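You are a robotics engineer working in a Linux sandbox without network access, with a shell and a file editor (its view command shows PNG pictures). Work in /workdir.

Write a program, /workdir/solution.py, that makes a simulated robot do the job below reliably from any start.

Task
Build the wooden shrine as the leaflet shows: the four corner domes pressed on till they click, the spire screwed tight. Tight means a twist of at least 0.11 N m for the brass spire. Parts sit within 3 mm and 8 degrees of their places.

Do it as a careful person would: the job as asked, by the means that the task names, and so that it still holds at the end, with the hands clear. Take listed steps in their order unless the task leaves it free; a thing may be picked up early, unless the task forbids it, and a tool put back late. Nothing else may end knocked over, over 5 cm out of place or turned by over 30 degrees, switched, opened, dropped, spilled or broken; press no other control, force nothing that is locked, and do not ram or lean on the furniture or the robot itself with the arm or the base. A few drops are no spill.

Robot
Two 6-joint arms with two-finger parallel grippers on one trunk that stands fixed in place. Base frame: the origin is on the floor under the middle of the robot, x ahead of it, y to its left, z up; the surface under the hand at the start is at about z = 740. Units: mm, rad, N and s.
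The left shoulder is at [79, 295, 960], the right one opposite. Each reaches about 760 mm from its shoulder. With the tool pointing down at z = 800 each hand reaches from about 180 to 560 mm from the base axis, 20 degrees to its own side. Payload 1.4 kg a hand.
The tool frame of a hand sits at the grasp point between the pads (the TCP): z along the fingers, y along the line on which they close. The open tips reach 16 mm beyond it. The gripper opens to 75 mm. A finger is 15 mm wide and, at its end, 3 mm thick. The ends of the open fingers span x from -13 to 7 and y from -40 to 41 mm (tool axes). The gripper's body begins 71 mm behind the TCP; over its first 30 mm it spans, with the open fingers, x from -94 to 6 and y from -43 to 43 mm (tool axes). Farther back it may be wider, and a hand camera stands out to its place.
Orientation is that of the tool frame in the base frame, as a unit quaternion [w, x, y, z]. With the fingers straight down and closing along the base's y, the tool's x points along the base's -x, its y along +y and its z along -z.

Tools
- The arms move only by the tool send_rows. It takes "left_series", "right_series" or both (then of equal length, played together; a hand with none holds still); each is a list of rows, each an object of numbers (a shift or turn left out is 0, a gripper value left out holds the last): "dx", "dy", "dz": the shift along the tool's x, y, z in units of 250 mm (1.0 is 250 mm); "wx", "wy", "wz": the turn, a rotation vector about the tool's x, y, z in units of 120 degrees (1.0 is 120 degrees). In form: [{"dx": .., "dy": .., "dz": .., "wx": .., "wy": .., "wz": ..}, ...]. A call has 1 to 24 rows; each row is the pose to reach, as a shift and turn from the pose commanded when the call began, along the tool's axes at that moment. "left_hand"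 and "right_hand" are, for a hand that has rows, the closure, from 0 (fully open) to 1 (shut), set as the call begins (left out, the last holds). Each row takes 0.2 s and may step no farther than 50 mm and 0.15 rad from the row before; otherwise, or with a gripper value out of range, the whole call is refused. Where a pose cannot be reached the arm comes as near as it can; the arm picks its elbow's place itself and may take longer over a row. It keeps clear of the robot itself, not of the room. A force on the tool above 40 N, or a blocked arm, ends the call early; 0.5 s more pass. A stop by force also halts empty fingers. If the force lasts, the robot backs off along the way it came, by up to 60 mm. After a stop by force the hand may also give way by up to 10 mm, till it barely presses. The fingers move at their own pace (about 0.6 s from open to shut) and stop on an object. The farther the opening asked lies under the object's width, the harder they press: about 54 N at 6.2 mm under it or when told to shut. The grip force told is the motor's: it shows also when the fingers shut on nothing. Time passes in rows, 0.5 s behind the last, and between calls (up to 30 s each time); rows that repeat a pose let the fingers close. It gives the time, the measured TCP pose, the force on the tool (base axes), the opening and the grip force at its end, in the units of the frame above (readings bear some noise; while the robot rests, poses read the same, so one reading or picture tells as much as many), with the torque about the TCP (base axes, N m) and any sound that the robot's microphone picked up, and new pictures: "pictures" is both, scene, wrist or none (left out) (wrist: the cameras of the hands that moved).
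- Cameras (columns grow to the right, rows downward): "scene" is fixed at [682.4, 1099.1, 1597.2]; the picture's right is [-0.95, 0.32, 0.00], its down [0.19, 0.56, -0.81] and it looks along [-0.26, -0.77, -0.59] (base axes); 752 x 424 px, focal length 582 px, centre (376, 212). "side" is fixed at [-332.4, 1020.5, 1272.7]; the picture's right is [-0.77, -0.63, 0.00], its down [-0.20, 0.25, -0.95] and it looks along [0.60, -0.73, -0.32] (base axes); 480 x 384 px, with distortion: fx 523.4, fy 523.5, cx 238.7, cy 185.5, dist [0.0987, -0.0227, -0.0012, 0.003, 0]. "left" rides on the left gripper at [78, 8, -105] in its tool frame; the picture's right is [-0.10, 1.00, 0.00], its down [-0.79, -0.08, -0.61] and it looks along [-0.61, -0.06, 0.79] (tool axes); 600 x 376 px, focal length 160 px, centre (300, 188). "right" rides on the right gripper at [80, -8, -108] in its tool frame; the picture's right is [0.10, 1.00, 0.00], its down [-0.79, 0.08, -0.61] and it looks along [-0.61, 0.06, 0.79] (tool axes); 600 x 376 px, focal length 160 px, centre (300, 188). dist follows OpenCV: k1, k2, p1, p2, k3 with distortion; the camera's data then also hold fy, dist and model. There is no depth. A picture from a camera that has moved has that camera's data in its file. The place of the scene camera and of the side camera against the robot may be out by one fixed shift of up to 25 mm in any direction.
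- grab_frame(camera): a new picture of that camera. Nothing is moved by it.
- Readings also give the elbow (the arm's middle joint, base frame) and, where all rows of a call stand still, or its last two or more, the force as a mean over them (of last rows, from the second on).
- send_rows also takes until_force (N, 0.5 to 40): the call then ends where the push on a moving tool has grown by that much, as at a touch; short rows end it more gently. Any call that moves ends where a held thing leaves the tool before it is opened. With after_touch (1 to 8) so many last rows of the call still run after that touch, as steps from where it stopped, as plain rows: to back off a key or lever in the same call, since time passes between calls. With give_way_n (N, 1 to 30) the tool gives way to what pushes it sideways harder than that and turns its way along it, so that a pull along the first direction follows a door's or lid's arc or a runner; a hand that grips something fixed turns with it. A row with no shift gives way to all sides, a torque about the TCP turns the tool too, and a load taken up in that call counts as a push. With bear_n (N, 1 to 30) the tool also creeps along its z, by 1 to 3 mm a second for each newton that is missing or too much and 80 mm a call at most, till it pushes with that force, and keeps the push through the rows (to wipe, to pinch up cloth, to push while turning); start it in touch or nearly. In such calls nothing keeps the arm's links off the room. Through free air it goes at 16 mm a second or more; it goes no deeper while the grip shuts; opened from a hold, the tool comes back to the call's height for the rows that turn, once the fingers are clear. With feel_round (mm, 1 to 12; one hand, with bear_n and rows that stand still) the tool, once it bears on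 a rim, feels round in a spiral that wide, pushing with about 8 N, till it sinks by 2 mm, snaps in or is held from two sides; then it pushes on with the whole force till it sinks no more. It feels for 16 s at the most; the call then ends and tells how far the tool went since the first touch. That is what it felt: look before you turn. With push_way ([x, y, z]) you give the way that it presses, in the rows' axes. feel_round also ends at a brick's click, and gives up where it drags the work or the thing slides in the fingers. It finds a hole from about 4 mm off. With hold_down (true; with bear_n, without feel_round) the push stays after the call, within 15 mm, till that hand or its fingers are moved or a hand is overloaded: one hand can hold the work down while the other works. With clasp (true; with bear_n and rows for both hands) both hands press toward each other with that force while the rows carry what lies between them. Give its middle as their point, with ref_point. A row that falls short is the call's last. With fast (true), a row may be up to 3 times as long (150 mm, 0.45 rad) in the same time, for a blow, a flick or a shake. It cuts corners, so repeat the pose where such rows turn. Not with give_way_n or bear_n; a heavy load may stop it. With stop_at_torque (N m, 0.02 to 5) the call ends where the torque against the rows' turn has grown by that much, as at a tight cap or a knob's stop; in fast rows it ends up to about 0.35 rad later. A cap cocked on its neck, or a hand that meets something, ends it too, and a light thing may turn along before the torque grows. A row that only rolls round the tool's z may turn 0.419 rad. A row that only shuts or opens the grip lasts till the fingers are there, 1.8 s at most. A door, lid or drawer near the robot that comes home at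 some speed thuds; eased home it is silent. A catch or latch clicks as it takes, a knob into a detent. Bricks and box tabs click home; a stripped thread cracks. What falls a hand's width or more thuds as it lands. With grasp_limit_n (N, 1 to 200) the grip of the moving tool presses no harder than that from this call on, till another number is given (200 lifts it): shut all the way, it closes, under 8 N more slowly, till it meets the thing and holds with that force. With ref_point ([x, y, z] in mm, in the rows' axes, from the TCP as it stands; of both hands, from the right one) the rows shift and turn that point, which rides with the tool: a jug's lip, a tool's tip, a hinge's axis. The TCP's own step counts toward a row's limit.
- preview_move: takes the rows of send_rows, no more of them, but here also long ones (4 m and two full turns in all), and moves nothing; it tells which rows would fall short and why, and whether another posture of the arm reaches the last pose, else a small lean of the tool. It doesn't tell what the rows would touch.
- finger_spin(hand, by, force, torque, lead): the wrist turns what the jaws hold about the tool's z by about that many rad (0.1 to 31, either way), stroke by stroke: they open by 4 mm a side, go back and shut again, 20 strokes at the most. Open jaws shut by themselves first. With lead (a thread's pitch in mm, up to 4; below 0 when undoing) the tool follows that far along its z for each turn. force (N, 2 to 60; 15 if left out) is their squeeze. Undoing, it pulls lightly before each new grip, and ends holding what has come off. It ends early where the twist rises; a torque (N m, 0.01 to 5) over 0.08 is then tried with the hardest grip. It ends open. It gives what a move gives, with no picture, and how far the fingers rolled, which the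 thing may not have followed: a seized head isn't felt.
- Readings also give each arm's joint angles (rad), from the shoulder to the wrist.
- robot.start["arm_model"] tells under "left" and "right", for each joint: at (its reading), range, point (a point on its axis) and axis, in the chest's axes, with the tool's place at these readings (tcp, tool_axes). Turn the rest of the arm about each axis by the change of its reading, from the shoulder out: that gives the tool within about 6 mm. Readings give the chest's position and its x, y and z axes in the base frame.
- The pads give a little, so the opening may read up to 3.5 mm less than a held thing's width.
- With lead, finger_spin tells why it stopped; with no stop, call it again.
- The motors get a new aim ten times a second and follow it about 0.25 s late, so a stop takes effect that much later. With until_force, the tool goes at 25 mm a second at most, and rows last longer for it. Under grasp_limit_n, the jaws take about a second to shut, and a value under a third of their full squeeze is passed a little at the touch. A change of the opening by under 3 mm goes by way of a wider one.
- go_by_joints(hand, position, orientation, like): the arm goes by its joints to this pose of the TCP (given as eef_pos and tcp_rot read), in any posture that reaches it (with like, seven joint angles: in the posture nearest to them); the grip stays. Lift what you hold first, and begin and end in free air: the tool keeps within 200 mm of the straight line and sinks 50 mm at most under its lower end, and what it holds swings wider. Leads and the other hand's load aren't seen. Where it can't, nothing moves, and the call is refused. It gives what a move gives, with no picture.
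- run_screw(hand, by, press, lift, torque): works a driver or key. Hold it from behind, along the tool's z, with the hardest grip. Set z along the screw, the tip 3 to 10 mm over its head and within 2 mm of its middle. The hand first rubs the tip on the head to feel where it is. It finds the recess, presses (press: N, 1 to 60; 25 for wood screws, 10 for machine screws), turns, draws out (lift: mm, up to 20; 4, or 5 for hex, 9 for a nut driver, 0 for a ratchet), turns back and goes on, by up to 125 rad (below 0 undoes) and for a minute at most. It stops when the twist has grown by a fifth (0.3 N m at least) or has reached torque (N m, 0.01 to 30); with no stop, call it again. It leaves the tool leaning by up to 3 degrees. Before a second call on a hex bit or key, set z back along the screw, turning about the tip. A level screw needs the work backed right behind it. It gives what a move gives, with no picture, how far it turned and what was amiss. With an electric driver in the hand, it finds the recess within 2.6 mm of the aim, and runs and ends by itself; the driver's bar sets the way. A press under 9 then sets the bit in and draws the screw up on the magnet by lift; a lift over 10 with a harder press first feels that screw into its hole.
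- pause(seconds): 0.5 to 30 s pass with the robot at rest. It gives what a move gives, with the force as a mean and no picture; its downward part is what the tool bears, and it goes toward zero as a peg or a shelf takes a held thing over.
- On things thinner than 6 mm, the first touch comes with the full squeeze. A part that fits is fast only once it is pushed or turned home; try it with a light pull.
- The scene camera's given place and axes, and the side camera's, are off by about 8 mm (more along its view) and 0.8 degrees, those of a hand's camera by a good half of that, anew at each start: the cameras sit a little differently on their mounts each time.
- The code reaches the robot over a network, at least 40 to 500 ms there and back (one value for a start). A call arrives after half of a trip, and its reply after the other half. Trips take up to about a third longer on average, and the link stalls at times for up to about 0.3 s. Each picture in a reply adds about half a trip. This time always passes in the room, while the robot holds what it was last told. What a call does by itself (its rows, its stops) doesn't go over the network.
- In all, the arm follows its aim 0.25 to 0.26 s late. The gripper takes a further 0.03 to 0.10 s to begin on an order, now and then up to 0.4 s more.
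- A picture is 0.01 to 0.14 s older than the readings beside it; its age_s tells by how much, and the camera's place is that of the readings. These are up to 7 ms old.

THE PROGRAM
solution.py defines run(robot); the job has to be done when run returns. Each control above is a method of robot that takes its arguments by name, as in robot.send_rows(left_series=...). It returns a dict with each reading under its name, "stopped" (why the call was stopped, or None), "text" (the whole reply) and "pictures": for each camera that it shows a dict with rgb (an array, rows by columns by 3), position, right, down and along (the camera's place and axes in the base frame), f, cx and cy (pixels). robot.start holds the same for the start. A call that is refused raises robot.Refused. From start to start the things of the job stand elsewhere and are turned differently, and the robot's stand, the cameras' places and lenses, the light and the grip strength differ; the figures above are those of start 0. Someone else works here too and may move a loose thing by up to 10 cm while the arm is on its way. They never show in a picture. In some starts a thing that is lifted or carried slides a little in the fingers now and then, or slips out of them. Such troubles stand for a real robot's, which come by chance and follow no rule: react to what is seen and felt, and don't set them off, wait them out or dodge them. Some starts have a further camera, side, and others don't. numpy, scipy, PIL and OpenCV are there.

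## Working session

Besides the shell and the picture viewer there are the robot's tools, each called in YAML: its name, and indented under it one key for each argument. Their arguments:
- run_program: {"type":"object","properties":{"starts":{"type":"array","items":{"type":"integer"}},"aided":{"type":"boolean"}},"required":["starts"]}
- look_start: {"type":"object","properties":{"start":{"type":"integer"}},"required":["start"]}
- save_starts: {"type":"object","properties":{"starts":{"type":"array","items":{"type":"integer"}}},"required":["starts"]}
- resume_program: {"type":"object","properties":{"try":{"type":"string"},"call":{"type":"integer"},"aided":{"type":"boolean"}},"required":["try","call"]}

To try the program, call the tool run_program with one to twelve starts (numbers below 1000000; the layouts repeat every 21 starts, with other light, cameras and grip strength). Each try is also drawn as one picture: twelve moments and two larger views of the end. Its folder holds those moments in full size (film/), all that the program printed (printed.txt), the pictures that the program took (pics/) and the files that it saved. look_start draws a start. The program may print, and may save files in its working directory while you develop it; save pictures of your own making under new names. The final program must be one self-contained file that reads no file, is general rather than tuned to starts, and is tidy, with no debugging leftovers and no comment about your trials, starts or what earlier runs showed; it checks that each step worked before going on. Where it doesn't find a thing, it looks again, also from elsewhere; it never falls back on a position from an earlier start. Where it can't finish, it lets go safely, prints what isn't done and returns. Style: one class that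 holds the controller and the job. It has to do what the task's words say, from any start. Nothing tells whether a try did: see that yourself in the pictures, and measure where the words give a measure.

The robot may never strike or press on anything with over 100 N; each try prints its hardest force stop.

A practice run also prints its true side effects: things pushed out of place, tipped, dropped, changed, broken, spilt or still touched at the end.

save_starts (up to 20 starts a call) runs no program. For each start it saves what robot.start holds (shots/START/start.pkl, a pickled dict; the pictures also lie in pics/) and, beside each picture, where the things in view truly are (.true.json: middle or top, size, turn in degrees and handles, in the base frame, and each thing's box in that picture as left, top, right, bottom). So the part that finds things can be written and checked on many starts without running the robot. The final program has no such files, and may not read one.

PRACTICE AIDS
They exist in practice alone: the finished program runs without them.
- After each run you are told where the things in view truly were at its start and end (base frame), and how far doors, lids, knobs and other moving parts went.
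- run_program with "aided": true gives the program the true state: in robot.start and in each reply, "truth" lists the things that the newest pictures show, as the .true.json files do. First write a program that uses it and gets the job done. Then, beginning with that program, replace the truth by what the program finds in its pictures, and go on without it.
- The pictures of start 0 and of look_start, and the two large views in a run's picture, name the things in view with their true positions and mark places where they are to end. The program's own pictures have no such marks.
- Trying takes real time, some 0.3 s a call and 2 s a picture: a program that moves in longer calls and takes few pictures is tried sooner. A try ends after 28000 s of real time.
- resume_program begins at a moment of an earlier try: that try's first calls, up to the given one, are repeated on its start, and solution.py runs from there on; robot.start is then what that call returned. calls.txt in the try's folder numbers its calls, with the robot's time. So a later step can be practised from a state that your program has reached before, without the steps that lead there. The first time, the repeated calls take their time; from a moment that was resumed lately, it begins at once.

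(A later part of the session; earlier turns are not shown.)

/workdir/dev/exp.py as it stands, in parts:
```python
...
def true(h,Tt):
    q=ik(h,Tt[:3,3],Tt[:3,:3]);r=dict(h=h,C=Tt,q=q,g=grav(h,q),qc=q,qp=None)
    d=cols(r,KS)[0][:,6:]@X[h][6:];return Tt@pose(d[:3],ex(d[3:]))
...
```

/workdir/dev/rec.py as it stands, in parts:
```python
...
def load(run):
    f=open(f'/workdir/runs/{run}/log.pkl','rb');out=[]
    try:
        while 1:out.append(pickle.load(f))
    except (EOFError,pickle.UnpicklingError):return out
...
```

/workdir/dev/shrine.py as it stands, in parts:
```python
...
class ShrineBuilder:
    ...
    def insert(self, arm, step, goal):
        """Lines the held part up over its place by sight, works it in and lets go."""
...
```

```bash
cd /workdir/dev; cat src/c_vision.py; cat sv.py rec.py sm.py lg.py fin.py
```

```text
# Pictures. A view holds a picture, its colour maps, the camera's pose and the bodies known to be in it.

def picture_pose(picture):
    axes = np.transpose([picture[key] for key in ('right', 'down', 'along')])
    return pose(picture['position'], Rotation.from_matrix(axes).as_rotvec())


def project(view, spots):
    return spots[..., :2] / np.maximum(spots[..., 2:], 1) * view.focal + view.centre


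def sight_lines(view, pixels):
    return unit(np.c_[(pixels - view.centre) / view.focal, np.ones(len(pixels))]) @ view.camera[:3, :3].T


def sample(image, pixels, mode=cv2.INTER_LINEAR):
    return cv2.remap(image, pixels.astype(np.float32), None, mode).astype(np.float32)


def colour_maps(rgb, ground):
    """How much each pixel looks like each material, given the colour of the bare table."""
    logs = np.log(cv2.GaussianBlur(rgb * (ground.mean() / ground).astype(np.float32), (0, 0), 0.7) + 5)
    red, yellow = logs[..., 0] - logs[..., 1], logs[..., 1] - logs[..., 2]
    hue = np.degrees(np.arctan2(yellow, red))
    coloured = np.maximum(ramp(red, 0.06, 0.18), ramp(yellow, 0.18, 0.4))
    cushion = ramp(red, 0.6, 0.9) * ramp(hue, 15, 5)
    maps = {DARK: coloured * ramp(hue, 56, 40) * (1 - cushion), LIGHT: coloured * ramp(hue, 26, 40) * ramp(hue, 74, 64),
            BRASS: coloured * ramp(hue, 58, 68), RED: cushion, PAPER: ramp(yellow, -0.03, -0.12) * (1 - coloured)}
    return {material: (255 * share).astype(np.uint8) for material, share in maps.items()}


def sharpness(rgb):
    """By how much the picture's strongest edges are steeper than they are after a set blur."""
    grey = rgb.mean(2, dtype=np.float32)
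    fine, coarse = (cv2.dilate(np.hypot(*np.gradient(cv2.GaussianBlur(grey, (0, 0), blur))), None) for blur in (0.3, 2))
    return np.median((fine / (coarse + 1e-3))[coarse >= np.percentile(coarse[::3, ::3], 98)])


def outline(view, body, place, skip=None):
    """The edge samples of a body that show in a view, with their outward normals in the picture."""
    edges, relative = body.edges, inverse(view.camera) @ place
    spots = moved(relative, edges.point)
    pixels, sight = project(view, spots), unit(spots) @ relative[:3, :3]
    first, second = (sight * edges.first).sum(1), (sight * edges.second).sum(1)
    crease = (edges.material == LIGHT) & (first < 0) & (second < 0)
    keep = np.where(edges.material == HOLE, first < -0.2, (first * second < 0) | crease) & (spots[:, 2] > 20)
    keep &= (np.abs(pixels - view.centre) < view.centre - 5).all(1)
    spots, pixels, material, crease = spots[keep], pixels[keep], edges.material[keep], crease[keep]
    hole, depth = material == HOLE, norm(spots)
    normals = np.cross(sight[keep], edges.run[keep])
    normals *= np.sign((normals * (edges.second[keep] + edges.first[keep] * ~hole[:, None])).sum(1))[:, None]
    normals = unit((normals @ relative[:3, :3].T)[:, :2])
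    lengths = norm(project(view, spots + edges.run[keep] @ relative[:3, :3].T) - pixels)
    rays = sight_lines(view, np.concatenate([pixels + normals * offset for offset in (0.1, 1.5, -1.5)]))
    own = cast([(body, place)], view.camera[:3, 3], rays)
    other = cast([pair for index, pair in view.bodies.items() if index != skip], view.camera[:3, 3], rays)
    behind = np.where(own[0] < other[0], own[1], other[1]).reshape(3, -1)[1]
    own, other = own[0].reshape(3, -1) - depth, other[0].reshape(3, -1) - depth
    keep = np.where(hole | crease, own[0] > -2, (own[0] > 1) & (own[1] > 0)) & (other.min(0) > -6) & (other[0] > -1)
    alike, mirrors = (behind == material) | crease, (material == BRASS) & np.isin(behind, (DARK, LIGHT, RED))
    weight = np.minimum(lengths, 3) * np.where(alike, 0.3, 1)
    return record(spot=spots[keep], pixel=pixels[keep], normal=normals[keep], material=material[keep], relative=relative,
                  alike=alike[keep], mirrors=mirrors[keep], weight=weight[keep], crease=crease[keep])


def likeness(view, edges, pixels):
    """For a row of pixels per edge sample, how much they look like that sample's material."""
    result = np.zeros(pixels.shape[:2], np.float32)
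    for material in set(edges.material) - {HOLE}:
        result[edges.material == material] = sample(view.maps[material], pixels[edges.material == material]) / 255
    return result


def edge_hits(view, edges, reach):
    """Offsets and strengths of the brightness steps that lie across each edge sample."""
    offsets = np.arange(-np.ceil(reach) - 2.5, np.ceil(reach) + 2.6, 0.5)
    pixels = edges.pixel[:, None] + offsets[:, None] * edges.normal[:, None]
    along, image = edges.normal[:, None, ::-1] * [0.7, -0.7], view.rgb.astype(np.float32)
    profile = sum(sample(image, pixels + side * along, cv2.INTER_CUBIC) for side in (-1, 0, 1)) / 3
    steps, hole = profile[:, 2:] - profile[:, :-2], (edges.material == HOLE)[:, None]
    steps = np.where(hole, np.maximum(steps.sum(2), 0) / 1.7, norm(steps))
    before, peak, after = steps[:, 3:-5], steps[:, 4:-4], steps[:, 5:-3]
    colour = likeness(view, edges, pixels)
    inside, outside = np.maximum(colour[:, :-10], colour[:, 2:-8]), colour[:, 9:-1]
    fitting = np.where(hole, 1, np.where(edges.alike[:, None], inside, ramp(inside - outside * 0.75, 0, 0.5)))
    fitting = np.maximum(fitting, 0.7 * edges.mirrors[:, None])
    plain = (profile[:, 5:-5].mean(2) * 0.05 + 1.2) * view.sharpness
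    strength = np.tanh(peak / plain) ** 2 * fitting * (peak >= before) * (peak > after)
    shift = 0.25 * (before - after) / np.minimum(before - 2 * peak + after, -1e-6)
    return offsets[5:-5] + np.clip(shift, -0.25, 0.25), strength


def fit(views, body, start, spread, skip=None):
    """Moves a body from its expected pose, within a covariance, till its outline meets the pictures' edges.

    The score is the share of the outline that is met, the size its length in pixels; a wider search needs a
    higher score. A seventh unknown takes up the little by which all edges show too far out or in.
    """
    prior = np.eye(7) / 0.25 ** 2
    prior[:6, :6] = inverse(spread)
    state, reach = np.zeros(7), None
    while True:
        place = start @ pose(state[:3], state[3:6])
        seen = [(view, outline(view, body, place, skip)) for view in views]
        seen = [(view, edges) for view, edges in seen if len(edges.weight) > 3]
        if not seen:
            return record(place=start, score=0, size=0)
        rows = []
        for view, edges in seen:
            push = np.c_[edges.normal, -(edges.normal * edges.spot[:, :2]).sum(1) / edges.spot[:, 2]]
            push = push * view.focal / edges.spot[:, 2:] @ edges.relative[:3, :3]
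            rows.append(np.c_[push, np.cross(moved(inverse(edges.relative), edges.spot), push), np.ones(len(push))])
        rows, length = np.concatenate(rows), np.concatenate([edges.weight for _, edges in seen])
        if reach is None:
            reach = searched = np.clip(2.5 * np.sqrt((rows[:, :6] @ spread * rows[:, :6]).sum(1).max()), 2.5, 20)
        offsets, strength = map(np.concatenate, zip(*[edge_hits(view, edges, reach) for view, edges in seen]))
        step, each = np.r_[np.zeros(6), state[6]], np.arange(len(rows))
        state[6] = 0
        for blur in np.geomspace(reach * 0.8, max(reach * 0.2, 0.8), 6):
            match = strength / (1 + ((offsets - (rows @ step)[:, None]) / blur) ** 2) ** 2
            best = match.argmax(1)
            weighted = rows.T * match[each, best] * length / blur ** 2 * 2
            information = weighted @ rows
            step = np.linalg.solve(information + prior, weighted @ offsets[each, best] - prior @ state)
        state += step
        if reach <= 2.5:
            break
        reach = max(reach / 2.2, 2.5)
    length = length * np.concatenate([1 - 0.9 * edges.crease for _, edges in seen])
    met = (strength * np.exp(-(offsets - (rows @ step)[:, None]) ** 2)).max(1)
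    information = information[:6, :6] - np.outer(information[6, :6], information[6, :6]) / (information + prior)[6, 6]
    return record(place=start @ pose(state[:3], state[3:6]), change=state[:6], information=information,
                  score=met @ length / length.sum(), size=length.sum(), surprise=state @ prior @ state,
                  needed=0.4 + 0.25 * ramp(searched, 3, 15))


def sweep(views, body, place, reach, skip=None):
    """Slides a body over a grid and gives the pose at which its outline best parts its colour from the rest."""
    line = np.linspace(-reach, reach, 21)
    shifts = np.array(list(product(line, line, [0])))
    total, size = np.zeros(len(shifts)), 20
    for view in views:
        edges = outline(view, body, place, skip)
        if len(edges.weight):
            pixels = project(view, edges.spot[:, None] + shifts @ view.camera[:3, :3])
            across = (edges.normal * (1 + 0.06 * reach * view.focal / edges.spot[:, 2:]))[:, None]
            weight = edges.weight * (edges.material != HOLE)
            total += weight @ (likeness(view, edges, pixels - across) - likeness(view, edges, pixels + across))
            size += weight.sum()
    return total.max() / size, pose(shifts[total.argmax()]) @ place


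def spread_about(frame, shift, spin):
    """The covariance of a pose that is unsure by so many mm and degrees along the axes of a frame."""
    carry = adjoint(frame) * np.r_[np.broadcast_to(shift, 3), np.broadcast_to(spin, 3) * DEG]
    return carry @ carry.T


def level_spread(body, place, shift, spin):
    """The same about the body's middle, with the room's axes."""
    return spread_about(inverse(place) @ pose(moved(place, body.middle)), shift, spin)


def open_sight(view, height, skip=None):
    """A mask of the pixels through which a level plane is seen past all known bodies."""
    mask = np.full(view.rgb.shape[:2], 255, np.uint8)
    for index, (body, place) in view.bodies.items():
        relative = inverse(view.camera) @ place
        for hull in body.hulls if index != skip else ():
            spots = moved(relative, hull)
            if spots[:, 2].max() > 20 and moved(place, hull)[:, 2].max() > height:
                ring = cv2.convexHull(np.clip(project(view, spots), -2e4, 2e4).round().astype(np.int32))
                cv2.fillConvexPoly(mask, ring, 0)
    return cv2.erode(mask, np.ones((5, 5), np.uint8))


def stains(views, materials, height, size, area, skip=None):
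    """Places on a level plane where most views show a patch of these materials that no known body explains."""
    cell = size / 5
    grid = np.stack(np.meshgrid(*[np.arange(low, high, cell) for low, high in area.T], [height], indexing='ij'), -1)
    colour, weight = 0, 1e-3
    for view in views:
        spots = moved(inverse(view.camera), grid[:, :, 0])
        pixels = project(view, spots)
        share = sample(open_sight(view, height - 12, skip), pixels) / 255 * ramp(norm(spots), 650, 200)
        colour = colour + share * np.max([sample(view.maps[m], pixels) for m in materials], 0) / 255
        weight = weight + share
    colour = colour / (weight + 0.1)
    response = cv2.GaussianBlur(colour, (0, 0), 1.5) - cv2.GaussianBlur(colour, (0, 0), 6)
    peaks = (response == cv2.dilate(response, np.ones((7, 7), np.uint8))) & (response > 0.12)
    peaks = np.argwhere(peaks[1:-1, 1:-1]) + 1
    return [grid[i, j, 0] for i, j in sorted(peaks, key=lambda peak: -response[tuple(peak)])]
"""sv.py RUN n1 n2 ... [s=scale] [c=l,t,r,b] [k=cols] [raw] [on=INDEX r=px]; a-b gives a range"""
from dbg import *
import geo,glob
def rundir(r):
    return r if '_' in r else sorted(glob.glob(f'/workdir/runs/*_start{r}'))[-1].split('/')[-1]
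def load_views(run):
    f=open(f'/workdir/runs/{run}/views.pkl','rb');L=load(run);V={}
    try:
        while 1:d=U(f).load();d['pic']=L[d['i']][1]['pictures'][d['arm']];V[d['n']]=d
    except (EOFError,KeyError,IndexError):return V
def mk(d):
    p=d['pic'];return Record(rgb=cv2.imdecode(p['rgb'],1),focal=p['f'],centre=np.array([p['cx'],p['cy']])-.5,camera=d['camera'],bodies={**d['bodies'],-1:(d['hand'],d['tool'])},n=d['n'])
def draw(v,sc=1.2,crop=(0,0,600,280),raw=False):
    l,t,r,b=crop;M=np.array([[sc,0,(.5-l)*sc-.5],[0,sc,(.5-t)*sc-.5]])
    im=cv2.warpAffine((255*(v.rgb/255.)**.75).astype('uint8')[...,::-1],M,(int((r-l)*sc),int((b-t)*sc)),flags=cv2.INTER_CUBIC)
    for i,(body,pl) in v.bodies.items():
        if i>=0 and not raw:
            for u,w in outline(v,body,pl,i).pixel@M[:,:2]+M[:,2]:cv2.circle(im,(int(u*16),int(w*16)),4,(0,255,0),-1,cv2.LINE_AA if sc>2.5 else cv2.LINE_8,4)
    cv2.putText(im,str(v.n),(3,13),0,.45,(255,0,0),1);return im
def rebuild(run,cp=None,lo=0):
    run=rundir(run);R=Replay(run);b=Debug(R,sys.stdout,False)
    cp=cp or min(int(f.split('cp')[-1][:-4]) for f in glob.glob(f'/workdir/runs/{run}/cp*.pkl'))
    b.restore(run,cp);b.base=0
    for i,(a,r) in enumerate(R.log[:cp+1]):
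        if i>lo and r['pictures']:
            R.n=i-1;arm=b.arms['right' in r['pictures']];arm.angles=TUCKED;b.views.append(b.snap(arm))
    return b
if __name__=='__main__':
    V=load_views(rundir(sys.argv[1]));o=dict(a.split('=') for a in sys.argv if '=' in a);ns=[]
    for a in sys.argv[2:]:
        if a[0].isdigit():lo,hi=(a.split('-')*2)[:2];ns+=[n for n in V if int(lo)<=n<=int(hi)]
    out=[];sc=float(o.get('s',1.2))
    for n in ns:
        v=mk(V[n]);c=eval(o.get('c','0,0,600,280'))
        if 'on' in o:
            i=120+6*(3+int(o['on']));R=int(o.get('r',50))
            if i in v.bodies:body,pl=v.bodies[i];u,w=project(v,moved(inverse(v.camera)@pl,body.middle))
            else:u,w=300,130
            c=(u-R,w-R,u+R,w+R)
        out.append(draw(v,sc,c,'raw' in sys.argv))
    geo.sheet(out,int(o.get('k',max(1,min(len(out),1450//out[0].shape[1])))))
import pickle,cv2,numpy as np,time
class Recorder:
    def __init__(s,robot):
        s.r=robot;s.start=robot.start;s.Refused=robot.Refused;s.f=open('log.pkl','wb');s.n=0;s.put({},robot.start);s.last=robot.start
    def put(s,a,r):
        r=dict(r);r['pictures']={k:{**p,'rgb':cv2.imencode('.png',np.asarray(p['rgb']),[cv2.IMWRITE_PNG_COMPRESSION,1])[1]} for k,p in (r.get('pictures') or {}).items()}
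        pickle.dump((a,r),s.f);s.f.flush()
    def send_rows(s,**a):
        if s.last['clock']>getattr(s,'limit',1e9):raise TimeoutError('out of time')
        s.last=r=s.r.send_rows(**a);s.n+=1;s.put(a,r);return r
    def grab_frame(s,**a):
        s.n+=1;r=s.r.grab_frame(**a);s.put(a,{**s.last,**r});return r
def load(run):
    f=open(f'/workdir/runs/{run}/log.pkl','rb');out=[]
    try:
        while 1:out.append(pickle.load(f))
    except (EOFError,pickle.UnpicklingError):return out
def dec(r):
    r=dict(r);r['pictures']={k:{**p,'rgb':cv2.imdecode(p['rgb'],1)} for k,p in r['pictures'].items()};return r
class Replay:
    class Refused(Exception):pass
    def __init__(s,run):s.log=load(run);s.n=0;s.start=s.last=dec(s.log[0][1])
    def send_rows(s,**a):
        s.n+=1
        if s.n>=len(s.log):raise SystemExit('log ends')
        b,r=s.log[s.n]
        if set(a)!=set(b):raise SystemExit(f'diverged at {s.n} {set(a)} {set(b)}')
        s.last=dec(r);return s.last
    grab_frame=send_rows
def _gbj(s,**a):
    s.last=r=s.r.go_by_joints(**a);s.n+=1;s.put(a,r);return r
Recorder.go_by_joints=_gbj;Replay.go_by_joints=Replay.send_rows
"""sm.py NNN [starts]: summary of a batch"""
import sys,re,glob
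for d in sorted(glob.glob(f'/workdir/runs/{sys.argv[1]}_*'),key=lambda d:int(d.split('start')[-1])):
    if len(sys.argv)>2 and d.split('start')[-1] not in sys.argv[2:]:continue
    o=[];last=None
    for l in open(d+'/out.txt'):
        w=l.split()
        if len(w)<2:continue
        if w[1]=='stir':o.append(w[2][:2]+str(l.count('~'))+('!' if 'False' in l else ''))
        elif 'RAISED' in l and w[1] in('do_step','recover') or w[1] in('FAIL',) or 'Error' in l:
            m=l.split('RAISED')[-1].strip().replace('the ','')[:60]
            if m!=last:o.append(f'[{w[0]} {m}]')
            last=m
        elif w[1]=='==':
            last=None
            if w[2] in('surveyed','end'):o.append('T'+w[-1][:-3])
        elif w[1]=='plan' and 'last=False' in l:o.append('+')
    print(d.split('start')[-1]+':',*o)
"""lg.py RUN a b: compact log"""
import sys,re,glob
r=sys.argv[1];run=r if '_' in r else sorted(glob.glob(f'/workdir/runs/*_start{r}'))[-1].split('/')[-1]
a,b=(int(sys.argv[2]),int(sys.argv[3])) if len(sys.argv)>3 else (0,1e9)
full='f' in sys.argv
out=[]
for l in open(f'/workdir/runs/{run}/out.txt'):
    l=l.rstrip()
    m=re.match(r'(\d+) (\S+)',l)
    if m and not a<=int(m[1])<=b:continue
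    if not full:
        if m and m[2] in('take','follow','recover','track') and 'RAISED' not in l or 'do_step -> None' in l:continue
        l=re.sub(r' boar:\S+','',l)
        l=re.sub(r'(\w\w)\w*:0?\.?(\d\d|1\.00)/',r'\1\2/',l).replace('look ','')
    if m and m[2]=='press' and out and ' press ' in out[-1]:out[-1]+=' '+l.split('-> ')[-1];continue
    out.append(l[:200])
print('\n'.join(out))
"""fin.py NNN: last true misfit of each part (mm in the plinth's frame)"""
from sv import *
NAMES={'seat':SEAT,'screen':SCREEN,'railing':RAILING,'lamp':LAMP,'pillar':PILLAR,'roof':ROOF,'large':TIERS[0],'middle':TIERS[1],'small tower':TIERS[2],'crest':CREST}
def final(run):
    L=load(run);last={}
    for a,r in L:
        T=r.get('truth') or []
        pl=[t for t in T if 'plinth' in t['name']]
        if not pl:continue
        B=pose(np.array(pl[0]['centre'])-17*Z,Z*(pl[0]['yaw']+90)*DEG)
        for i,(sort,base,goal,_,_) in enumerate(STEPS):
            g=moved((pose((16,0,149)) if base is ROOF else np.eye(4))@goal,sort.shape.middle)
            for t in T:
                if any(k in t['name'] and s is sort for k,s in NAMES.items()):
                    d=moved(inverse(B),t['centre'])-g
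                    if norm(d)<14:last[i]=(d,t['tilt'],(t['yaw']-pl[0]['yaw']+45)%90-45 if sort is not LAMP else 0)
    return last
if __name__=='__main__':
  for d in sorted(glob.glob(f'/workdir/runs/{sys.argv[1]}_*'),key=lambda d:int(d.split('start')[-1])):
    f=final(d.split('/')[-1])
    print(d.split('start')[-1],len(f),*[f"{STEPS[i][0].name[:6]}({v[0][0]:.0f},{v[0][1]:.0f},{v[0][2]:.0f} t{v[1]} y{v[2]:.0f})" for i,v in sorted(f.items()) if norm(v[0])>1.9 or v[1]>1 or abs(v[2])>3])
```

View /workdir/start0/pics/000_scene.png

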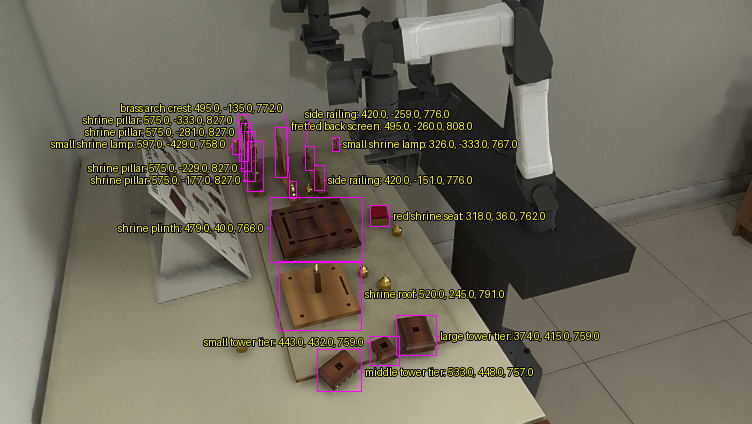

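```bash
cd /workdir/dev; python3 sm.py 023; ls /workdir/runs | tr '\n' ' '; df -h /workdir | tail -1; cat tr.py er.py
```

```text
0: T249 se0 ba6 ra1 ra7! ra7! ra1 la1 la1 pi2 pi4 pi1 pi7! pi7! pi7! [393 pillar does not go in] pi7! pi6 ro0 do0 do0 do0 [514 dome is out of reach] [526 large tier is out of reach] [526 526 FAIL large tier could not be fitted] T783
2: [67 67 FAIL no place to look from] T138
5: T290 se0 [140 back screen is out of reach] [149 railing is not where it was] ra1 ra4 la1 la0 pi1 pi1 pi1 pi0 ro0 do1 do0 do0 do1 + la7 mi6 sm3 sp7! sp5 [736 crest is out of reach] T1117
6: T323 se0 ba1 ra2 ra0 la2 la2 pi0 pi1 pi0 pi3 ro7! ro7! ro7! [392 roof does not go in] ro1 do0 do0 + [453 no free way for arm] + [482 a move was refused: row 1 steps farther than a row can; noth] do1 [522 dome is not where it was] [525 a move was refused: row 1 steps farther than a row can; noth] [534 a move was refused: row 1 steps farther than a row can; noth] + [542 a move was refused: row 1 steps farther than a row can; noth] + + + + + + + [549 549 FAIL large tier could not be fitted] T897
8: T312 se1 ba0 ra1 ra0 la1 la0 pi0 pi1 pi0 pi0 ro0 + do2 [382 a move was refused: row 1 steps farther than a row can; noth] do2 [397 stopped in row 1 (left hand): arm was blocked; commanded pos] do1 [434 stopped in row 1 (left hand): held thing left tool; commande] [435 dome is not in fingers] [471 dome is out of reach] [471 dome is out of reach] + do0 [512 dome is out of reach] + la0 mi0 sm0 sp1 cr4 T1187
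9: T433 se0 ba3 ra6 ra2 la0 la2 pi0 pi4 pi4 pi5 + [375 roof is not in fingers] ro0 do0 do0 do0 + do0 [522 large tier is not where it was] la4 mi0 sm0 + sp0 cr2 T1549
10: T415 se0 ba6 ra2 ra4 la1 [261 lamp is out of reach] [281 a move was refused: row 1 steps farther than a row can; noth] [288 288 FAIL pillar could not be fitted] T615
11: T266 se1 ba0 [136 back screen does not sit right] ba0 [158 railing is out of reach] ra1 la0 la3 pi1 pi0 pi1 pi0 + ro0 + [376 a move was refused: row 1 steps farther than a row can; noth] [402 402 FAIL dome could not be fitted] T699
12: T272 se1 ba0 ra1 ra1 la0 la2 pi4 pi3 pi2 pi2 ro0 do0 do0 [376 dome is not where it was] do0 [410 dome is out of reach] + la7 mi7 sm0 [525 small tier does not sit right] sm1 sp4 cr1 T1191
13: T376 se0 [145 seat does not sit right] [147 seat is out of reach] ba0 [168 back screen is not where it was] [239 239 FAIL out of time] T610
14: [13 13 FAIL plinth was not found] T24
15: T363 se1 [148 back screen is out of reach] [152 railing is not where it was] ra1 ra0 la1 la0 pi0 pi0 pi0 pi0 ro0 do0 do0 do0 do0 [441 large tier is out of reach] [453 453 FAIL large tier could not be fitted] T764
003_start3 004_start0 005_start0 006_start0 007_start0 007_start1 007_start12 008_start0 009_start0 010_start0 011_start0 012_start0 013_start0 014_start0 015_start1 015_start5 016_start16 017_start1 017_start10 017_start11 017_start14 017_start15 017_start17 017_start18 017_start19 017_start2 017_start4 017_start6 017_start9 018_start0 018_start1 018_start10 018_start15 019_start0 019_start8 020_start0 020_start8 021_start0 022_start0 022_start1 022_start3 022_start4 022_start7 022_start8 023_start0 023_start10 023_start11 023_start12 023_start13 023_start14 023_start15 023_start2 023_start5 023_start6 023_start8 023_start9 024_start13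 025_start14 025_start16 025_start17 025_start18 025_start19 025_start2 025_start20 025_start34 /dev/vda        252G  4.9G   77G   7% /
"""tr.py RUN a b [name]: aims and readings per call"""
from sv import *
def rd(r,n):return pose(r[n+'_eef_pos'],Rotation.from_quat(np.roll(r[n+'_tcp_rot'],-1)).as_rotvec())
def trace(run):
    L=load(rundir(run));aim={n:rd(L[0][1],n) for n in('left','right')}
    for i,(a,r) in enumerate(L):
        if "position" in a:aim[a["hand"]]=pose(a["position"],Rotation.from_quat(np.roll(a["orientation"],-1)).as_rotvec())
        for n in aim:
            if n+'_series' in a:
                v=np.array([a[n+'_series'][-1].get(k,0) for k in ROW_KEYS])*ROW_UNITS
                aim[n]=rd(r,n) if r['stopped'] else aim[n]@pose(v[:3],v[3:])
                yield i,n,a,r,aim[n],rd(r,n)
if __name__=='__main__':
  for i,n,a,r,A,R in trace(sys.argv[1]):
    if int(sys.argv[2])<=i<=int(sys.argv[3]):
        S=inverse(pose((60,300 if n=='left' else -300,960)));qa,q=joint_angles(S@A),joint_angles(S@R)
        t=[t for t in r.get('truth') or [] if len(sys.argv)>4 and sys.argv[4] in t['name']]
        t=min(t,key=lambda t:norm(t['centre']-R[:3,3])) if t else None
        print(i,len(a[n+'_series']),R[:3,3],A[:3,3]-R[:3,3],'lag',(qa-q)/DEG,'F',np.array(r[n+'_contact_force']),f'room {joint_room(qa):.2f}' if joint_room(qa)<.1 else '',*([np.r_[t['centre'],t['tilt']]] if t else []))
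"""er.py RUN a b PART: estimated against true pose of a part, in the plinth's frame"""
from sv import *
NAMES={0:'seat',1:'screen',2:'railing',3:'railing',4:'lamp',5:'lamp',6:'pillar',7:'pillar',8:'pillar',9:'pillar',10:'roof',15:'large',16:'middle',17:'small tow',19:'crest'}
run=rundir(sys.argv[1]);V=load_views(run);L=load(run);k=int(sys.argv[4]);pl=None
for n,d in V.items():
    T=L[d['i']][1]['truth'];pl=next((t for t in T if 'plinth' in t['name']),pl)
    if int(sys.argv[2])<=n<=int(sys.argv[3]) and 138+6*k in d['bodies']:
        body,M=d['bodies'][138+6*k];rel=inverse(d['bodies'][120][1])@M
        e=moved(rel,body.middle);h=inverse(d['tool'])@M
        P=pose(np.array(pl['centre'])-17*Z,Z*(pl['yaw']+90)*DEG)
        ts=[(moved(inverse(P),t['centre']),t) for t in T if NAMES.get(k,'--') in t['name']]
        t=min(ts,key=lambda t:norm(t[0]-e)) if ts else None
        print(n,'est',e,f'tilt {np.arccos(rel[2,2])/DEG:.1f} yaw {twist(rel)[5]/DEG:.1f}','true',*((t[0],t[1]['tilt'],t[1]['yaw']-pl['yaw']) if t else ()),'in hand',h[:3,3],f'{np.arctan2(h[0,2],-h[2,2])/DEG:.1f}')
```

```bash
cd /workdir/runs; grep -h " stir " 023_*/out.txt | awk '{n=gsub(/~/,"~"); if(n>=4) print}' | cut -c1-260; echo; grep -h "stroke" 023_start9/out.txt 023_start12/out.txt 023_start8/out.txt 023_start5/out.txt | cut -c1-200
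```

```text
150 stir back screen True -0.7,-0.1,9.7 ~-0.7,-3.5,10.3 ~1.5,-0.9,10.4 ~-0.0,-3.1,9.9 ~0.6,2.3,10.1 ~1.5,-0.3,10.0 ~-0.6,3.0,1.8 1.5,0.8,-0.5
195 stir railing False 0.1,-0.3,9.3 ~-1.1,2.0,9.9 ~-0.3,-1.9,8.2 ~-1.0,1.0,10.1 ~0.1,-1.8,8.2 ~-0.8,0.2,9.8 ~-0.3,-3.4,9.9 ~0.8,0.7,4.2
210 stir railing False -1.1,0.2,8.7 ~-1.5,0.8,10.2 ~-1.0,1.7,7.1 ~-0.1,0.1,10.1 ~1.8,-0.5,10.0 ~0.6,-1.3,9.7 ~1.9,0.3,9.4 ~-1.2,-0.9,10.8
313 stir pillar True -1.0,-1.2,12.0 ~0.4,-3.8,11.0 ~-0.4,-2.0,12.8 ~-0.3,-3.6,11.2 ~-0.8,-4.1,0.6 -0.0,-4.5,-0.1
364 stir pillar False -1.0,-1.1,10.9 ~-2.0,0.7,11.0 ~-1.4,-1.8,10.9 ~-1.3,-0.1,11.2 ~-0.9,-2.1,11.1 ~-1.0,0.6,10.8 ~-0.1,-1.9,11.2 ~-0.9,0.6,11.0
378 stir pillar False -2.2,-1.3,11.3 ~-2.3,-1.2,11.2 ~-1.8,-1.3,11.7 ~-2.3,-0.7,11.2 ~-1.1,-1.1,11.4 ~-0.0,-1.1,10.9 ~-0.2,-1.1,11.5 ~0.1,0.6,4.2
391 stir pillar False -1.2,-1.2,11.1 ~-0.9,-2.6,11.0 ~-1.1,0.2,10.9 ~-0.1,-2.0,11.0 ~-0.9,0.7,11.4 ~0.1,-2.7,11.1 ~-1.0,0.3,11.0 ~-0.0,-3.1,11.0
412 stir pillar False -1.0,-1.2,11.4 ~-0.3,-1.8,11.7 ~-0.7,-0.3,11.9 ~-0.2,-2.2,11.5 ~-0.9,-0.0,11.6 ~0.1,-1.9,11.5 ~-1.0,0.7,11.6 ~1.5,-0.6,6.2
425 stir pillar True -0.4,-1.1,11.6 ~0.2,-2.2,12.2 ~-0.8,-1.2,11.1 ~-0.2,-1.4,11.6 ~-0.6,-0.6,11.2 ~-0.1,-1.2,11.8 ~0.9,0.5,4.5 1.0,1.2,-1.1
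185 stir back screen True -1.7,-0.6,9.2 ~3.1,2.0,11.2 ~-1.7,-2.6,9.4 ~3.8,1.9,11.8 ~-1.2,-3.8,9.0 ~-0.7,-0.9,7.2 ~-0.3,-1.3,2.8 -0.6,-1.0,-2.3
233 stir railing True -0.8,1.1,8.8 ~-0.6,0.4,10.1 ~-1.0,0.5,6.8 -0.8,0.7,8.5 ~-0.5,-0.7,8.7 ~0.1,1.1,0.0 0.7,1.1,-0.7
243 stir pillar True -1.6,-1.9,12.6 ~-1.7,-1.7,12.0 ~-0.3,-2.3,13.1 ~-1.4,-0.8,11.8 ~1.5,-2.2,3.2 1.2,-2.1,-0.4
464 stir large tier True 0.3,-0.7,54.0 0.0,1.0,41.1 0.6,3.1,38.9 ~0.1,0.9,39.2 0.3,3.8,38.5 ~0.4,2.2,38.5 1.1,3.6,38.0 ~0.4,-0.2,37.5 0.8,3.0,37.3 ~0.4,2.0,37.3 2.0,2.0,36.6 ~1.2,-0.5,36.5 1.1,3.8,35.9 ~0.8,0.7,35.8 1.6,1.3,35.1 ~0.1,-1.0,34.9
499 stir middle tier True 1.2,-2.2,31.3 -0.0,1.0,22.0 0.4,0.6,21.0 ~-0.0,-0.6,20.8 0.8,1.2,20.3 ~1.2,-2.6,19.9 1.5,-0.5,19.3 ~0.5,-0.3,19.4 1.4,1.0,19.0 ~1.1,-1.7,18.9 0.8,1.8,18.6 ~0.9,0.3,18.6 1.3,1.4,17.8 ~1.5,-1.6,17.0 1.7,-0.8,16.8 ~0.4,0.4,16.2
579 stir spire True -0.5,1.0,8.5 ~-2.6,2.2,7.9 ~0.5,-1.9,8.4 ~-2.0,2.4,8.0 ~3.5,-1.1,-0.7 1.7,-1.5,0.4
206 stir railing True -1.0,0.6,8.9 ~-0.6,-1.3,9.2 ~-0.6,1.3,8.5 ~0.4,-1.1,9.0 ~1.0,0.7,-0.6 2.3,-1.2,-0.2
498 stir large tier True -0.9,-0.5,52.1 -0.1,0.1,38.2 -0.3,2.4,37.3 ~0.4,-0.9,36.8 0.5,1.7,36.2 ~-0.2,-0.6,36.2 -0.4,2.1,35.7 ~-0.3,1.2,35.9 0.6,1.4,34.8 ~-0.3,1.0,34.5 0.4,1.3,34.7 ~-0.2,0.6,34.3 1.1,0.7,33.8 ~0.3,-0.5,33.1 -0.0,1.9,33.0 ~0.3,-0.5,32.3
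534 stir middle tier True -2.2,-1.5,33.9 -0.8,-0.3,20.0 3.0,-1.6,17.1 ~-1.9,-3.2,16.4 1.3,-1.1,16.2 ~-0.1,-0.5,14.9 2.5,-3.7,13.9 ~-1.0,-2.1,12.5 1.1,-1.1,12.9 ~0.3,-0.7,10.9 -0.9,-3.6,10.1 ~0.5,-0.7,9.8 0.3,-1.9,9.5 ~-1.8,2.0,-1.9 -2.3,-2.3,-1.9
590 stir spire False -0.3,0.6,7.3 ~0.4,-0.7,6.3 ~-0.7,0.1,6.3 ~0.7,-0.2,6.3 ~-0.9,0.6,6.2 ~0.9,0.6,6.3 ~-1.3,0.1,6.2 ~2.4,0.5,6.1
602 stir spire True -0.1,0.4,7.3 ~1.3,-0.4,6.3 ~-0.6,1.0,7.3 ~0.2,0.7,6.5 ~-1.9,-0.1,7.5 ~4.1,1.3,4.9 2.9,2.0,-1.8
361 stir roof False 0.6,0.0,23.7 ~-0.5,-2.9,22.7 ~3.0,4.5,23.2 ~-2.7,-2.7,22.3 ~3.6,5.4,24.2 ~-4.2,-4.2,22.3 ~2.3,7.1,23.1 ~-0.0,-6.4,22.9
377 stir roof False -0.5,-2.0,23.5 ~3.1,0.2,22.9 ~-3.3,-1.8,23.3 ~2.6,1.9,22.0 ~-4.5,-0.7,22.0 ~3.9,0.9,22.6 ~-4.6,-2.4,22.6 ~2.4,2.2,21.6
390 stir roof False 1.0,-1.4,24.1 ~-1.2,-2.8,22.3 ~1.1,3.5,23.3 ~-2.5,-2.2,21.8 ~1.5,4.7,23.0 ~-0.9,-6.4,22.5 ~2.2,6.7,23.5 ~-3.3,-7.8,22.4
779 stir crest True -0.3,0.4,6.4 ~-0.7,2.3,7.6 ~-0.8,-3.1,5.3 ~-0.3,3.2,7.6 ~-0.7,-4.4,3.5 -0.7,-1.1,1.9
204 stir railing True -2.5,-1.9,8.5 ~-2.2,-2.0,8.7 ~-2.5,-0.2,8.7 ~-1.5,-1.8,8.4 ~-1.9,-0.3,8.2 ~-1.0,-2.3,8.4 ~-0.3,0.4,2.7 0.5,-1.4,0.2
312 stir pillar True -2.1,-0.4,10.4 ~-2.0,-0.6,10.9 ~-2.7,0.7,10.0 ~-1.4,-0.2,10.9 ~-0.9,1.6,3.1 0.7,1.0,-2.0
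336 stir pillar True -2.1,0.0,11.1 ~-1.8,-0.4,11.9 ~-1.8,0.0,10.7 ~-1.1,-0.3,11.6 ~0.0,0.5,3.0 0.3,0.1,-1.3
361 stir pillar True -1.9,-2.7,11.6 ~-2.9,-0.5,11.9 ~-1.2,-2.4,11.0 ~-1.7,-0.2,11.9 ~0.5,-2.0,10.4 ~-0.0,0.1,1.3 1.4,-1.1,-1.2
565 stir large tier True -0.4,0.7,53.4 1.0,0.2,37.6 2.0,-2.6,35.7 ~1.1,0.1,35.0 3.5,-1.2,34.7 ~1.5,3.7,22.5 1.6,-3.3,21.1 ~1.3,-0.4,20.2 3.5,-2.8,20.0 ~1.1,4.5,4.9 0.0,-0.3,-1.4

658 plan_strokes -> [right [-2.8 -4.9 21.3] y-120 t140.0 2.09]
670 stroke 0 24.70 [9. 6. 6. 7. 6. 6.] [351.1 -65.8 897.4] y-174 t0.4
681 stroke 1 25.00 [ 7. -3.  8. 13.  3. 12.] [351.2 -65.8 897.4] y-174 t0.3
692 stroke 2 24.70 [ 7.  7.  9.  6. 10.  7.] [351.3 -65.8 897.5] y-174 t0.2
703 stroke 3 24.70 [ 6. 10. 14.  8.  9.  9.] [351.4 -66.  897.4] y-174 t0.2
714 stroke 4 25.00 [ 2.  2. 15.  5.  9.  9.] [351.4 -66.1 897.4] y-174 t0.2
724 stroke 5 24.70 [10.  9. 11.  7.  5.  9.] [351.3 -66.3 897.4] y-174 t0.2
735 stroke 6 24.70 [ 8. 10. 14.  8.  4. 10.] [351.2 -66.4 897.4] y-174 t0.1
746 stroke 7 24.70 [ 5.  6. -5. 10.  5.  8.] [351.1 -66.6 897.4] y-174 t0.1
757 stroke 8 24.70 [ 2.  6.  8. 11. 14.  8.] [351.3 -66.7 897.4] y-174 t0.1
768 stroke 9 25.20 [24. 21. 50. 67. 75. 52.] [351.6 -66.7 897.4] y-174 t0.1
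584 plan_strokes -> [right [ 5.5 -1.5 21.3] y-15 t140.0 1.83]
594 stroke 0 24.80 [ 4.  9. 11. 13. 10.] [ 430.6 -158.4  897.8] y-0 t0.0
604 stroke 1 24.80 [13. 10. 16. 14. 10.] [ 430.6 -158.9  897.7] y-0 t0.0
616 stroke 2 25.10 [ 6.  9. 16.  7.  8.] [ 430.9 -159.3  897.7] y-0 t0.0
625 stroke 3 24.60 [ 7. 12. 14. 14.  8.] [ 431.2 -159.7  897.7] y-0 t0.0
635 stroke 4 24.80 [ 8.  5. 17. 16.  5.] [ 431.5 -159.9  897.7] y-0 t0.0
644 stroke 5 25.10 [14. 15. 12.  9.  5.] [ 431.5 -160.1  897.7] y-0 t0.0
654 stroke 6 24.80 [ 9. 14. 13.  9.  9.] [ 431.8 -160.3  897.7] y-0 t0.0
664 stroke 7 24.80 [15.  5. 11.  7. 11.] [ 431.9 -160.3  897.7] y-0 t0.0
676 stroke 8 25.10 [ 9.  5.  7. 13.  7.] [ 431.9 -160.4  897.7] y-0 t0.0
687 stroke 9 24.80 [ 4. 10.  6. 14.  9.] [ 431.8 -160.7  897.7] y-0 t0.0
698 stroke 10 24.80 [14. 15. 22. 47. 59.] [ 432.2 -160.8  897.7] y-0 t0.0
640 plan_strokes -> [right [ 1.8 -6.8 20.2] y-75 t130.0 1.83]
651 stroke 0 24.80 [ 9. 13. 10. 13.  9.] [ 488.  -161.8  897.5] y-0 t0.1
661 stroke 1 24.80 [9. 7. 1. 8. 3.] [ 488.3 -162.1  897.5] y-0 t0.2
671 stroke 2 24.80 [ 7.  5. 11. 12.  0.] [ 488.4 -162.   897.4] y-0 t0.2
681 stroke 3 24.80 [12. 11.  9.  6.  8.] [ 488.  -162.   897.5] y-0 t0.2
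691 stroke 4 24.50 [5. 5. 7. 9. 5.] [ 488.5 -162.1  897.4] y-0 t0.2
701 stroke 5 25.20 [ 7.  8.  7. 13.  6.] [ 488.3 -162.4  897.4] y-0 t0.2
711 stroke 6 24.80 [ 7.  5. 12. 13. 11.] [ 488.3 -162.2  897.4] y-1 t0.2
721 stroke 7 24.80 [ 4.  7. 12.  9. 12.] [ 488.1 -162.3  897.4] y-1 t0.2
732 stroke 8 25.20 [ 6.  7. 12.  7.  6.] [ 488.3 -162.5  897.5] y-0 t0.3
744 stroke 9 24.80 [11.  9.  8. 13.  6.] [ 488.4 -162.5  897.5] y-0 t0.3
754 stroke 10 24.80 [12.  9. 19. 41. 54.] [ 488.1 -162.5  897.4] y-0 t0.3
607 plan_strokes -> [right [ 1.8 -6.8 20.2] y-75 t130.0 1.57]
617 stroke 0 25.00 [ 8. 10. 11. 11.] [511.6 -31.7 897.7] y1 t0.1
627 stroke 1 25.00 [ 3. 12. 10. 11.] [511.7 -32.  897.7] y1 t0.1
638 stroke 2 25.00 [ 6. 10.  0.  6.] [511.5 -32.2 897.7] y1 t0.1
647 stroke 3 25.00 [10. 13. 10.  6.] [511.6 -32.2 897.7] y1 t0.1
658 stroke 4 25.00 [ 3.  1. 15.  0.] [511.9 -32.2 897.7] y1 t0.1
668 stroke 5 25.00 [ 7. -3.  5. 10.] [511.7 -32.1 897.7] y0 t0.1
678 stroke 6 25.00 [12.  8.  7. 13.] [511.5 -32.4 897.7] y0 t0.1
687 stroke 7 24.60 [11.  3.  9. 10.] [511.7 -32.6 897.7] y0 t0.1
696 stroke 8 25.00 [7. 5. 5. 7.] [511.7 -32.8 897.7] y0 t0.1
704 stroke 9 25.00 [9. 7. 7. 9.] [511.5 -33.1 897.7] y1 t0.1
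713 stroke 10 24.60 [ 8.  9. 11.  5.] [511.8 -33.1 897.6] y1 t0.1
723 stroke 11 24.60 [10.  6. 12. 14.] [511.6 -32.9 897.6] y1 t0.1
732 stroke 12 24.60 [16. 34. 72. 39.] [511.4 -33.3 897.6] y0 t0.1
```

```bash
cd /workdir; ls shots/0 shots/0/pics; python3 - <<'E'
import json,glob,numpy as np
for s in range(21):
    seen={}
    for f in glob.glob(f'shots/{s}/**/*.true.json',recursive=True):
        d=json.load(open(f));d=d if isinstance(d,list) else d.get('things',d)
        for t in d:seen[(t['name'],tuple(t['centre']))]=t
    o=[]
    for (n,c),t in seen.items():
        r=min(np.hypot(c[0]-60,c[1]-y) for y in(300,-300))
        if 'plinth' in n:o.insert(0,f"P{c[0]:.0f},{c[1]:.0f} y{t['yaw']+90:.0f}")
        elif r>545 and 'pillar' not in n or c[0]<250:o.append(f"{n.split()[0][:3]}{n.split()[-1]}({c[0]:.0f},{c[1]:.0f} y{t['yaw']:.0f} t{t['tilt']:.0f}) r{r:.0f}")
    print(s,*o)
E
```

```text
shots/0:
pics
start.pkl

shots/0/pics:
000_left.json
000_left.png
000_left.true.json
000_right.json
000_right.png
000_right.true.json
000_scene.json
000_scene.png
000_scene.true.json
000_side.json
000_side.png
000_side.true.json
0 P479,40 y0 smalamp(597,-429 y-32 t0) r552
1 P479,-110 y0 smalamp(650,-473 y-6 t0) r615
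2 P378,-118 y5 redseat(605,-142 y-125 t0) r567 shrroof(570,95 y-90 t0) r550 lartier(679,231 y28 t8) r623
3 P479,-160 y0
4 P486,-35 y-13 smalamp(622,-278 y105 t0) r562 lartier(594,429 y31 t6) r549
5 P529,-10 y0 lartier(639,402 y151 t10) r588
6 P429,-160 y0 smalamp(211,-225 y146 t0) r169 midtier(681,170 y32 t0) r634
7 P429,-10 y0 smalamp(210,-81 y-20 t0) r265 midtier(622,282 y78 t0) r562
8 P479,-160 y0
9 P368,-61 y187 smatier(570,-74 y38 t0) r558
10 P429,40 y0 smalamp(208,-12 y-116 t0) r324 lartier(670,288 y-8 t0) r610
11 P500,-93 y-89 lartier(631,337 y90 t11) r572
12 P429,-160 y0 midtier(245,189 y-74 t0) r216
13 P479,-110 y0 lartier(664,192 y-56 t0) r614
14 P529,-103 y0 redseat(667,-556 y173 t0) r659 shrroof(571,101 y-90 t0) r548
15 P529,-10 y0 lartier(774,290 y97 t0) r714
16 P479,-10 y0
17 P479,-110 y0
18 P479,-110 y0 lartier(605,306 y137 t8) r545
19 P479,40 y0 smalamp(646,-208 y-39 t0) r593 smatier(650,343 y-78 t0) r592
20 P479,-10 y0 lartier(715,269 y-84 t0) r656
```

```bash
cd /workdir/runs; grep -h "heard" 0*/out.txt | cut -d' ' -f2- | sed 's/[0-9.]\+/N/g' | sort | uniq -c; grep -n "pop" 0*/out.txt | head; cd ../dev; python3 - <<'E'
from rec import *
L=load('023_start8')
for i in (397,434):print(i,L[i][1]['text'][:900])
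print([k for k in L[434][1]])
E
```

```text
      5 heard: pop
      2 heard: pop, pop
      1 heard: pop, pop, pop
     22 heard: snap
      1 heard: thud
023_start12/out.txt:506:696 heard: pop, pop
023_start12/out.txt:507:697 heard: pop
023_start5/out.txt:452:522 heard: pop, pop, pop
023_start5/out.txt:453:526 heard: pop
023_start8/out.txt:514:609 heard: pop
023_start9/out.txt:462:561 heard: pop
023_start9/out.txt:463:562 heard: pop
023_start9/out.txt:542:764 heard: pop, pop
397 clock: 646.7
left_eef_pos: [538.6, -96.6, 939.1]
left_tcp_rot: [0.633, 0.303, 0.674, -0.231]
left_contact_force: [0.0, 0.5, 0.1]
left_mean force: [-0.02, -0.11, 0.13]
left_torque: [-0.05, -0.07, 0.0]
left_opening: 21.6
left_gripper_force: 60.9
left_joint angles: [0.67, 0.698, 0.0, 1.787, -0.822, 1.47, -0.082]
left_elbow: [208.8, 181.8, 1162.3]
right_eef_pos: [297.2, -373.5, 1089.6]
right_tcp_rot: [0.174, 0.147, 0.973, -0.026]
right_contact_force: [-1.1, 0.1, -0.7]
right_mean force: [-0.69, 0.24, -0.52]
right_torque: [-0.05, -0.01, -0.03]
right_opening: 35.6
right_gripper_force: 0.0
right_joint angles: [-0.302, -0.155, 0.0, 1.518, 1.426, 1.569, 0.0]
right_elbow: [40.2, -294.0, 1221.1]
left joints allow a turn about the tool's z of: [1.92, -2.094]
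chest position: [0.2, 0.0, 960.2]
chest axes: [[1.0, 0.0, 0.0], [0.0, 1.0, 0.0], [0.0, 0.0, 1.0]]
stops so far: 1
434 clock: 681.0
left_eef_pos: [533.8, -92.5, 939.0]
left_tcp_rot: [0.629, 0.305, 0.678, -0.23]
left_contact_force: [0.5, -0.3, -0.8]
left_mean force: [0.19, 0.05, -0.49]
left_torque: [0.01, 0.01, 0.04]
left_opening: 0.0
left_gripper_force: 46.0
left_joint angles: [0.67, 0.674, 0.0, 1.813, -0.812, 1.47, -0.084]
left_elbow: [205.0, 185.0, 1165.8]
right_eef_pos: [297.5, -373.4, 1093.6]
right_tcp_rot: [0.179, 0.146, 0.973, -0.025]
right_contact_force: [0.4, -0.1, 0.7]
right_mean force: [-0.1, -0.17, 0.29]
right_torque: [-0.02, 0.01, 0.03]
right_opening: 59.8
right_gripper_force: 0.1
right_joint angles: [-0.302, -0.155, 0.0, 1.501, 1.433, 1.566, -0.005]
right_elbow: [40.0, -294.1, 1220.8]
left joints allow a turn about the tool's z of: [1.92, -2.094]
chest position: [0.2, 0.0, 960.2]
chest axes: [[1.0, 0.0, 0.0], [0.0, 1.0, 0.0], [0.0, 0.0, 1.0]]
stops so far: 2
['stopped', 'text', 'clock', 'left_eef_pos', 'left_tcp_rot', 'left_contact_force', 'left_mean force', 'left_torque', 'left_opening', 'left_gripper_force', 'left_joint angles', 'left_elbow', 'right_eef_pos', 'right_tcp_rot', 'right_contact_force', 'right_mean force', 'right_torque', 'right_opening', 'right_gripper_force', 'right_joint angles', 'right_elbow', "left joints allow a turn about the tool's z of", 'chest position', 'chest axes', 'stops so far', 'truth', 'pictures']
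```

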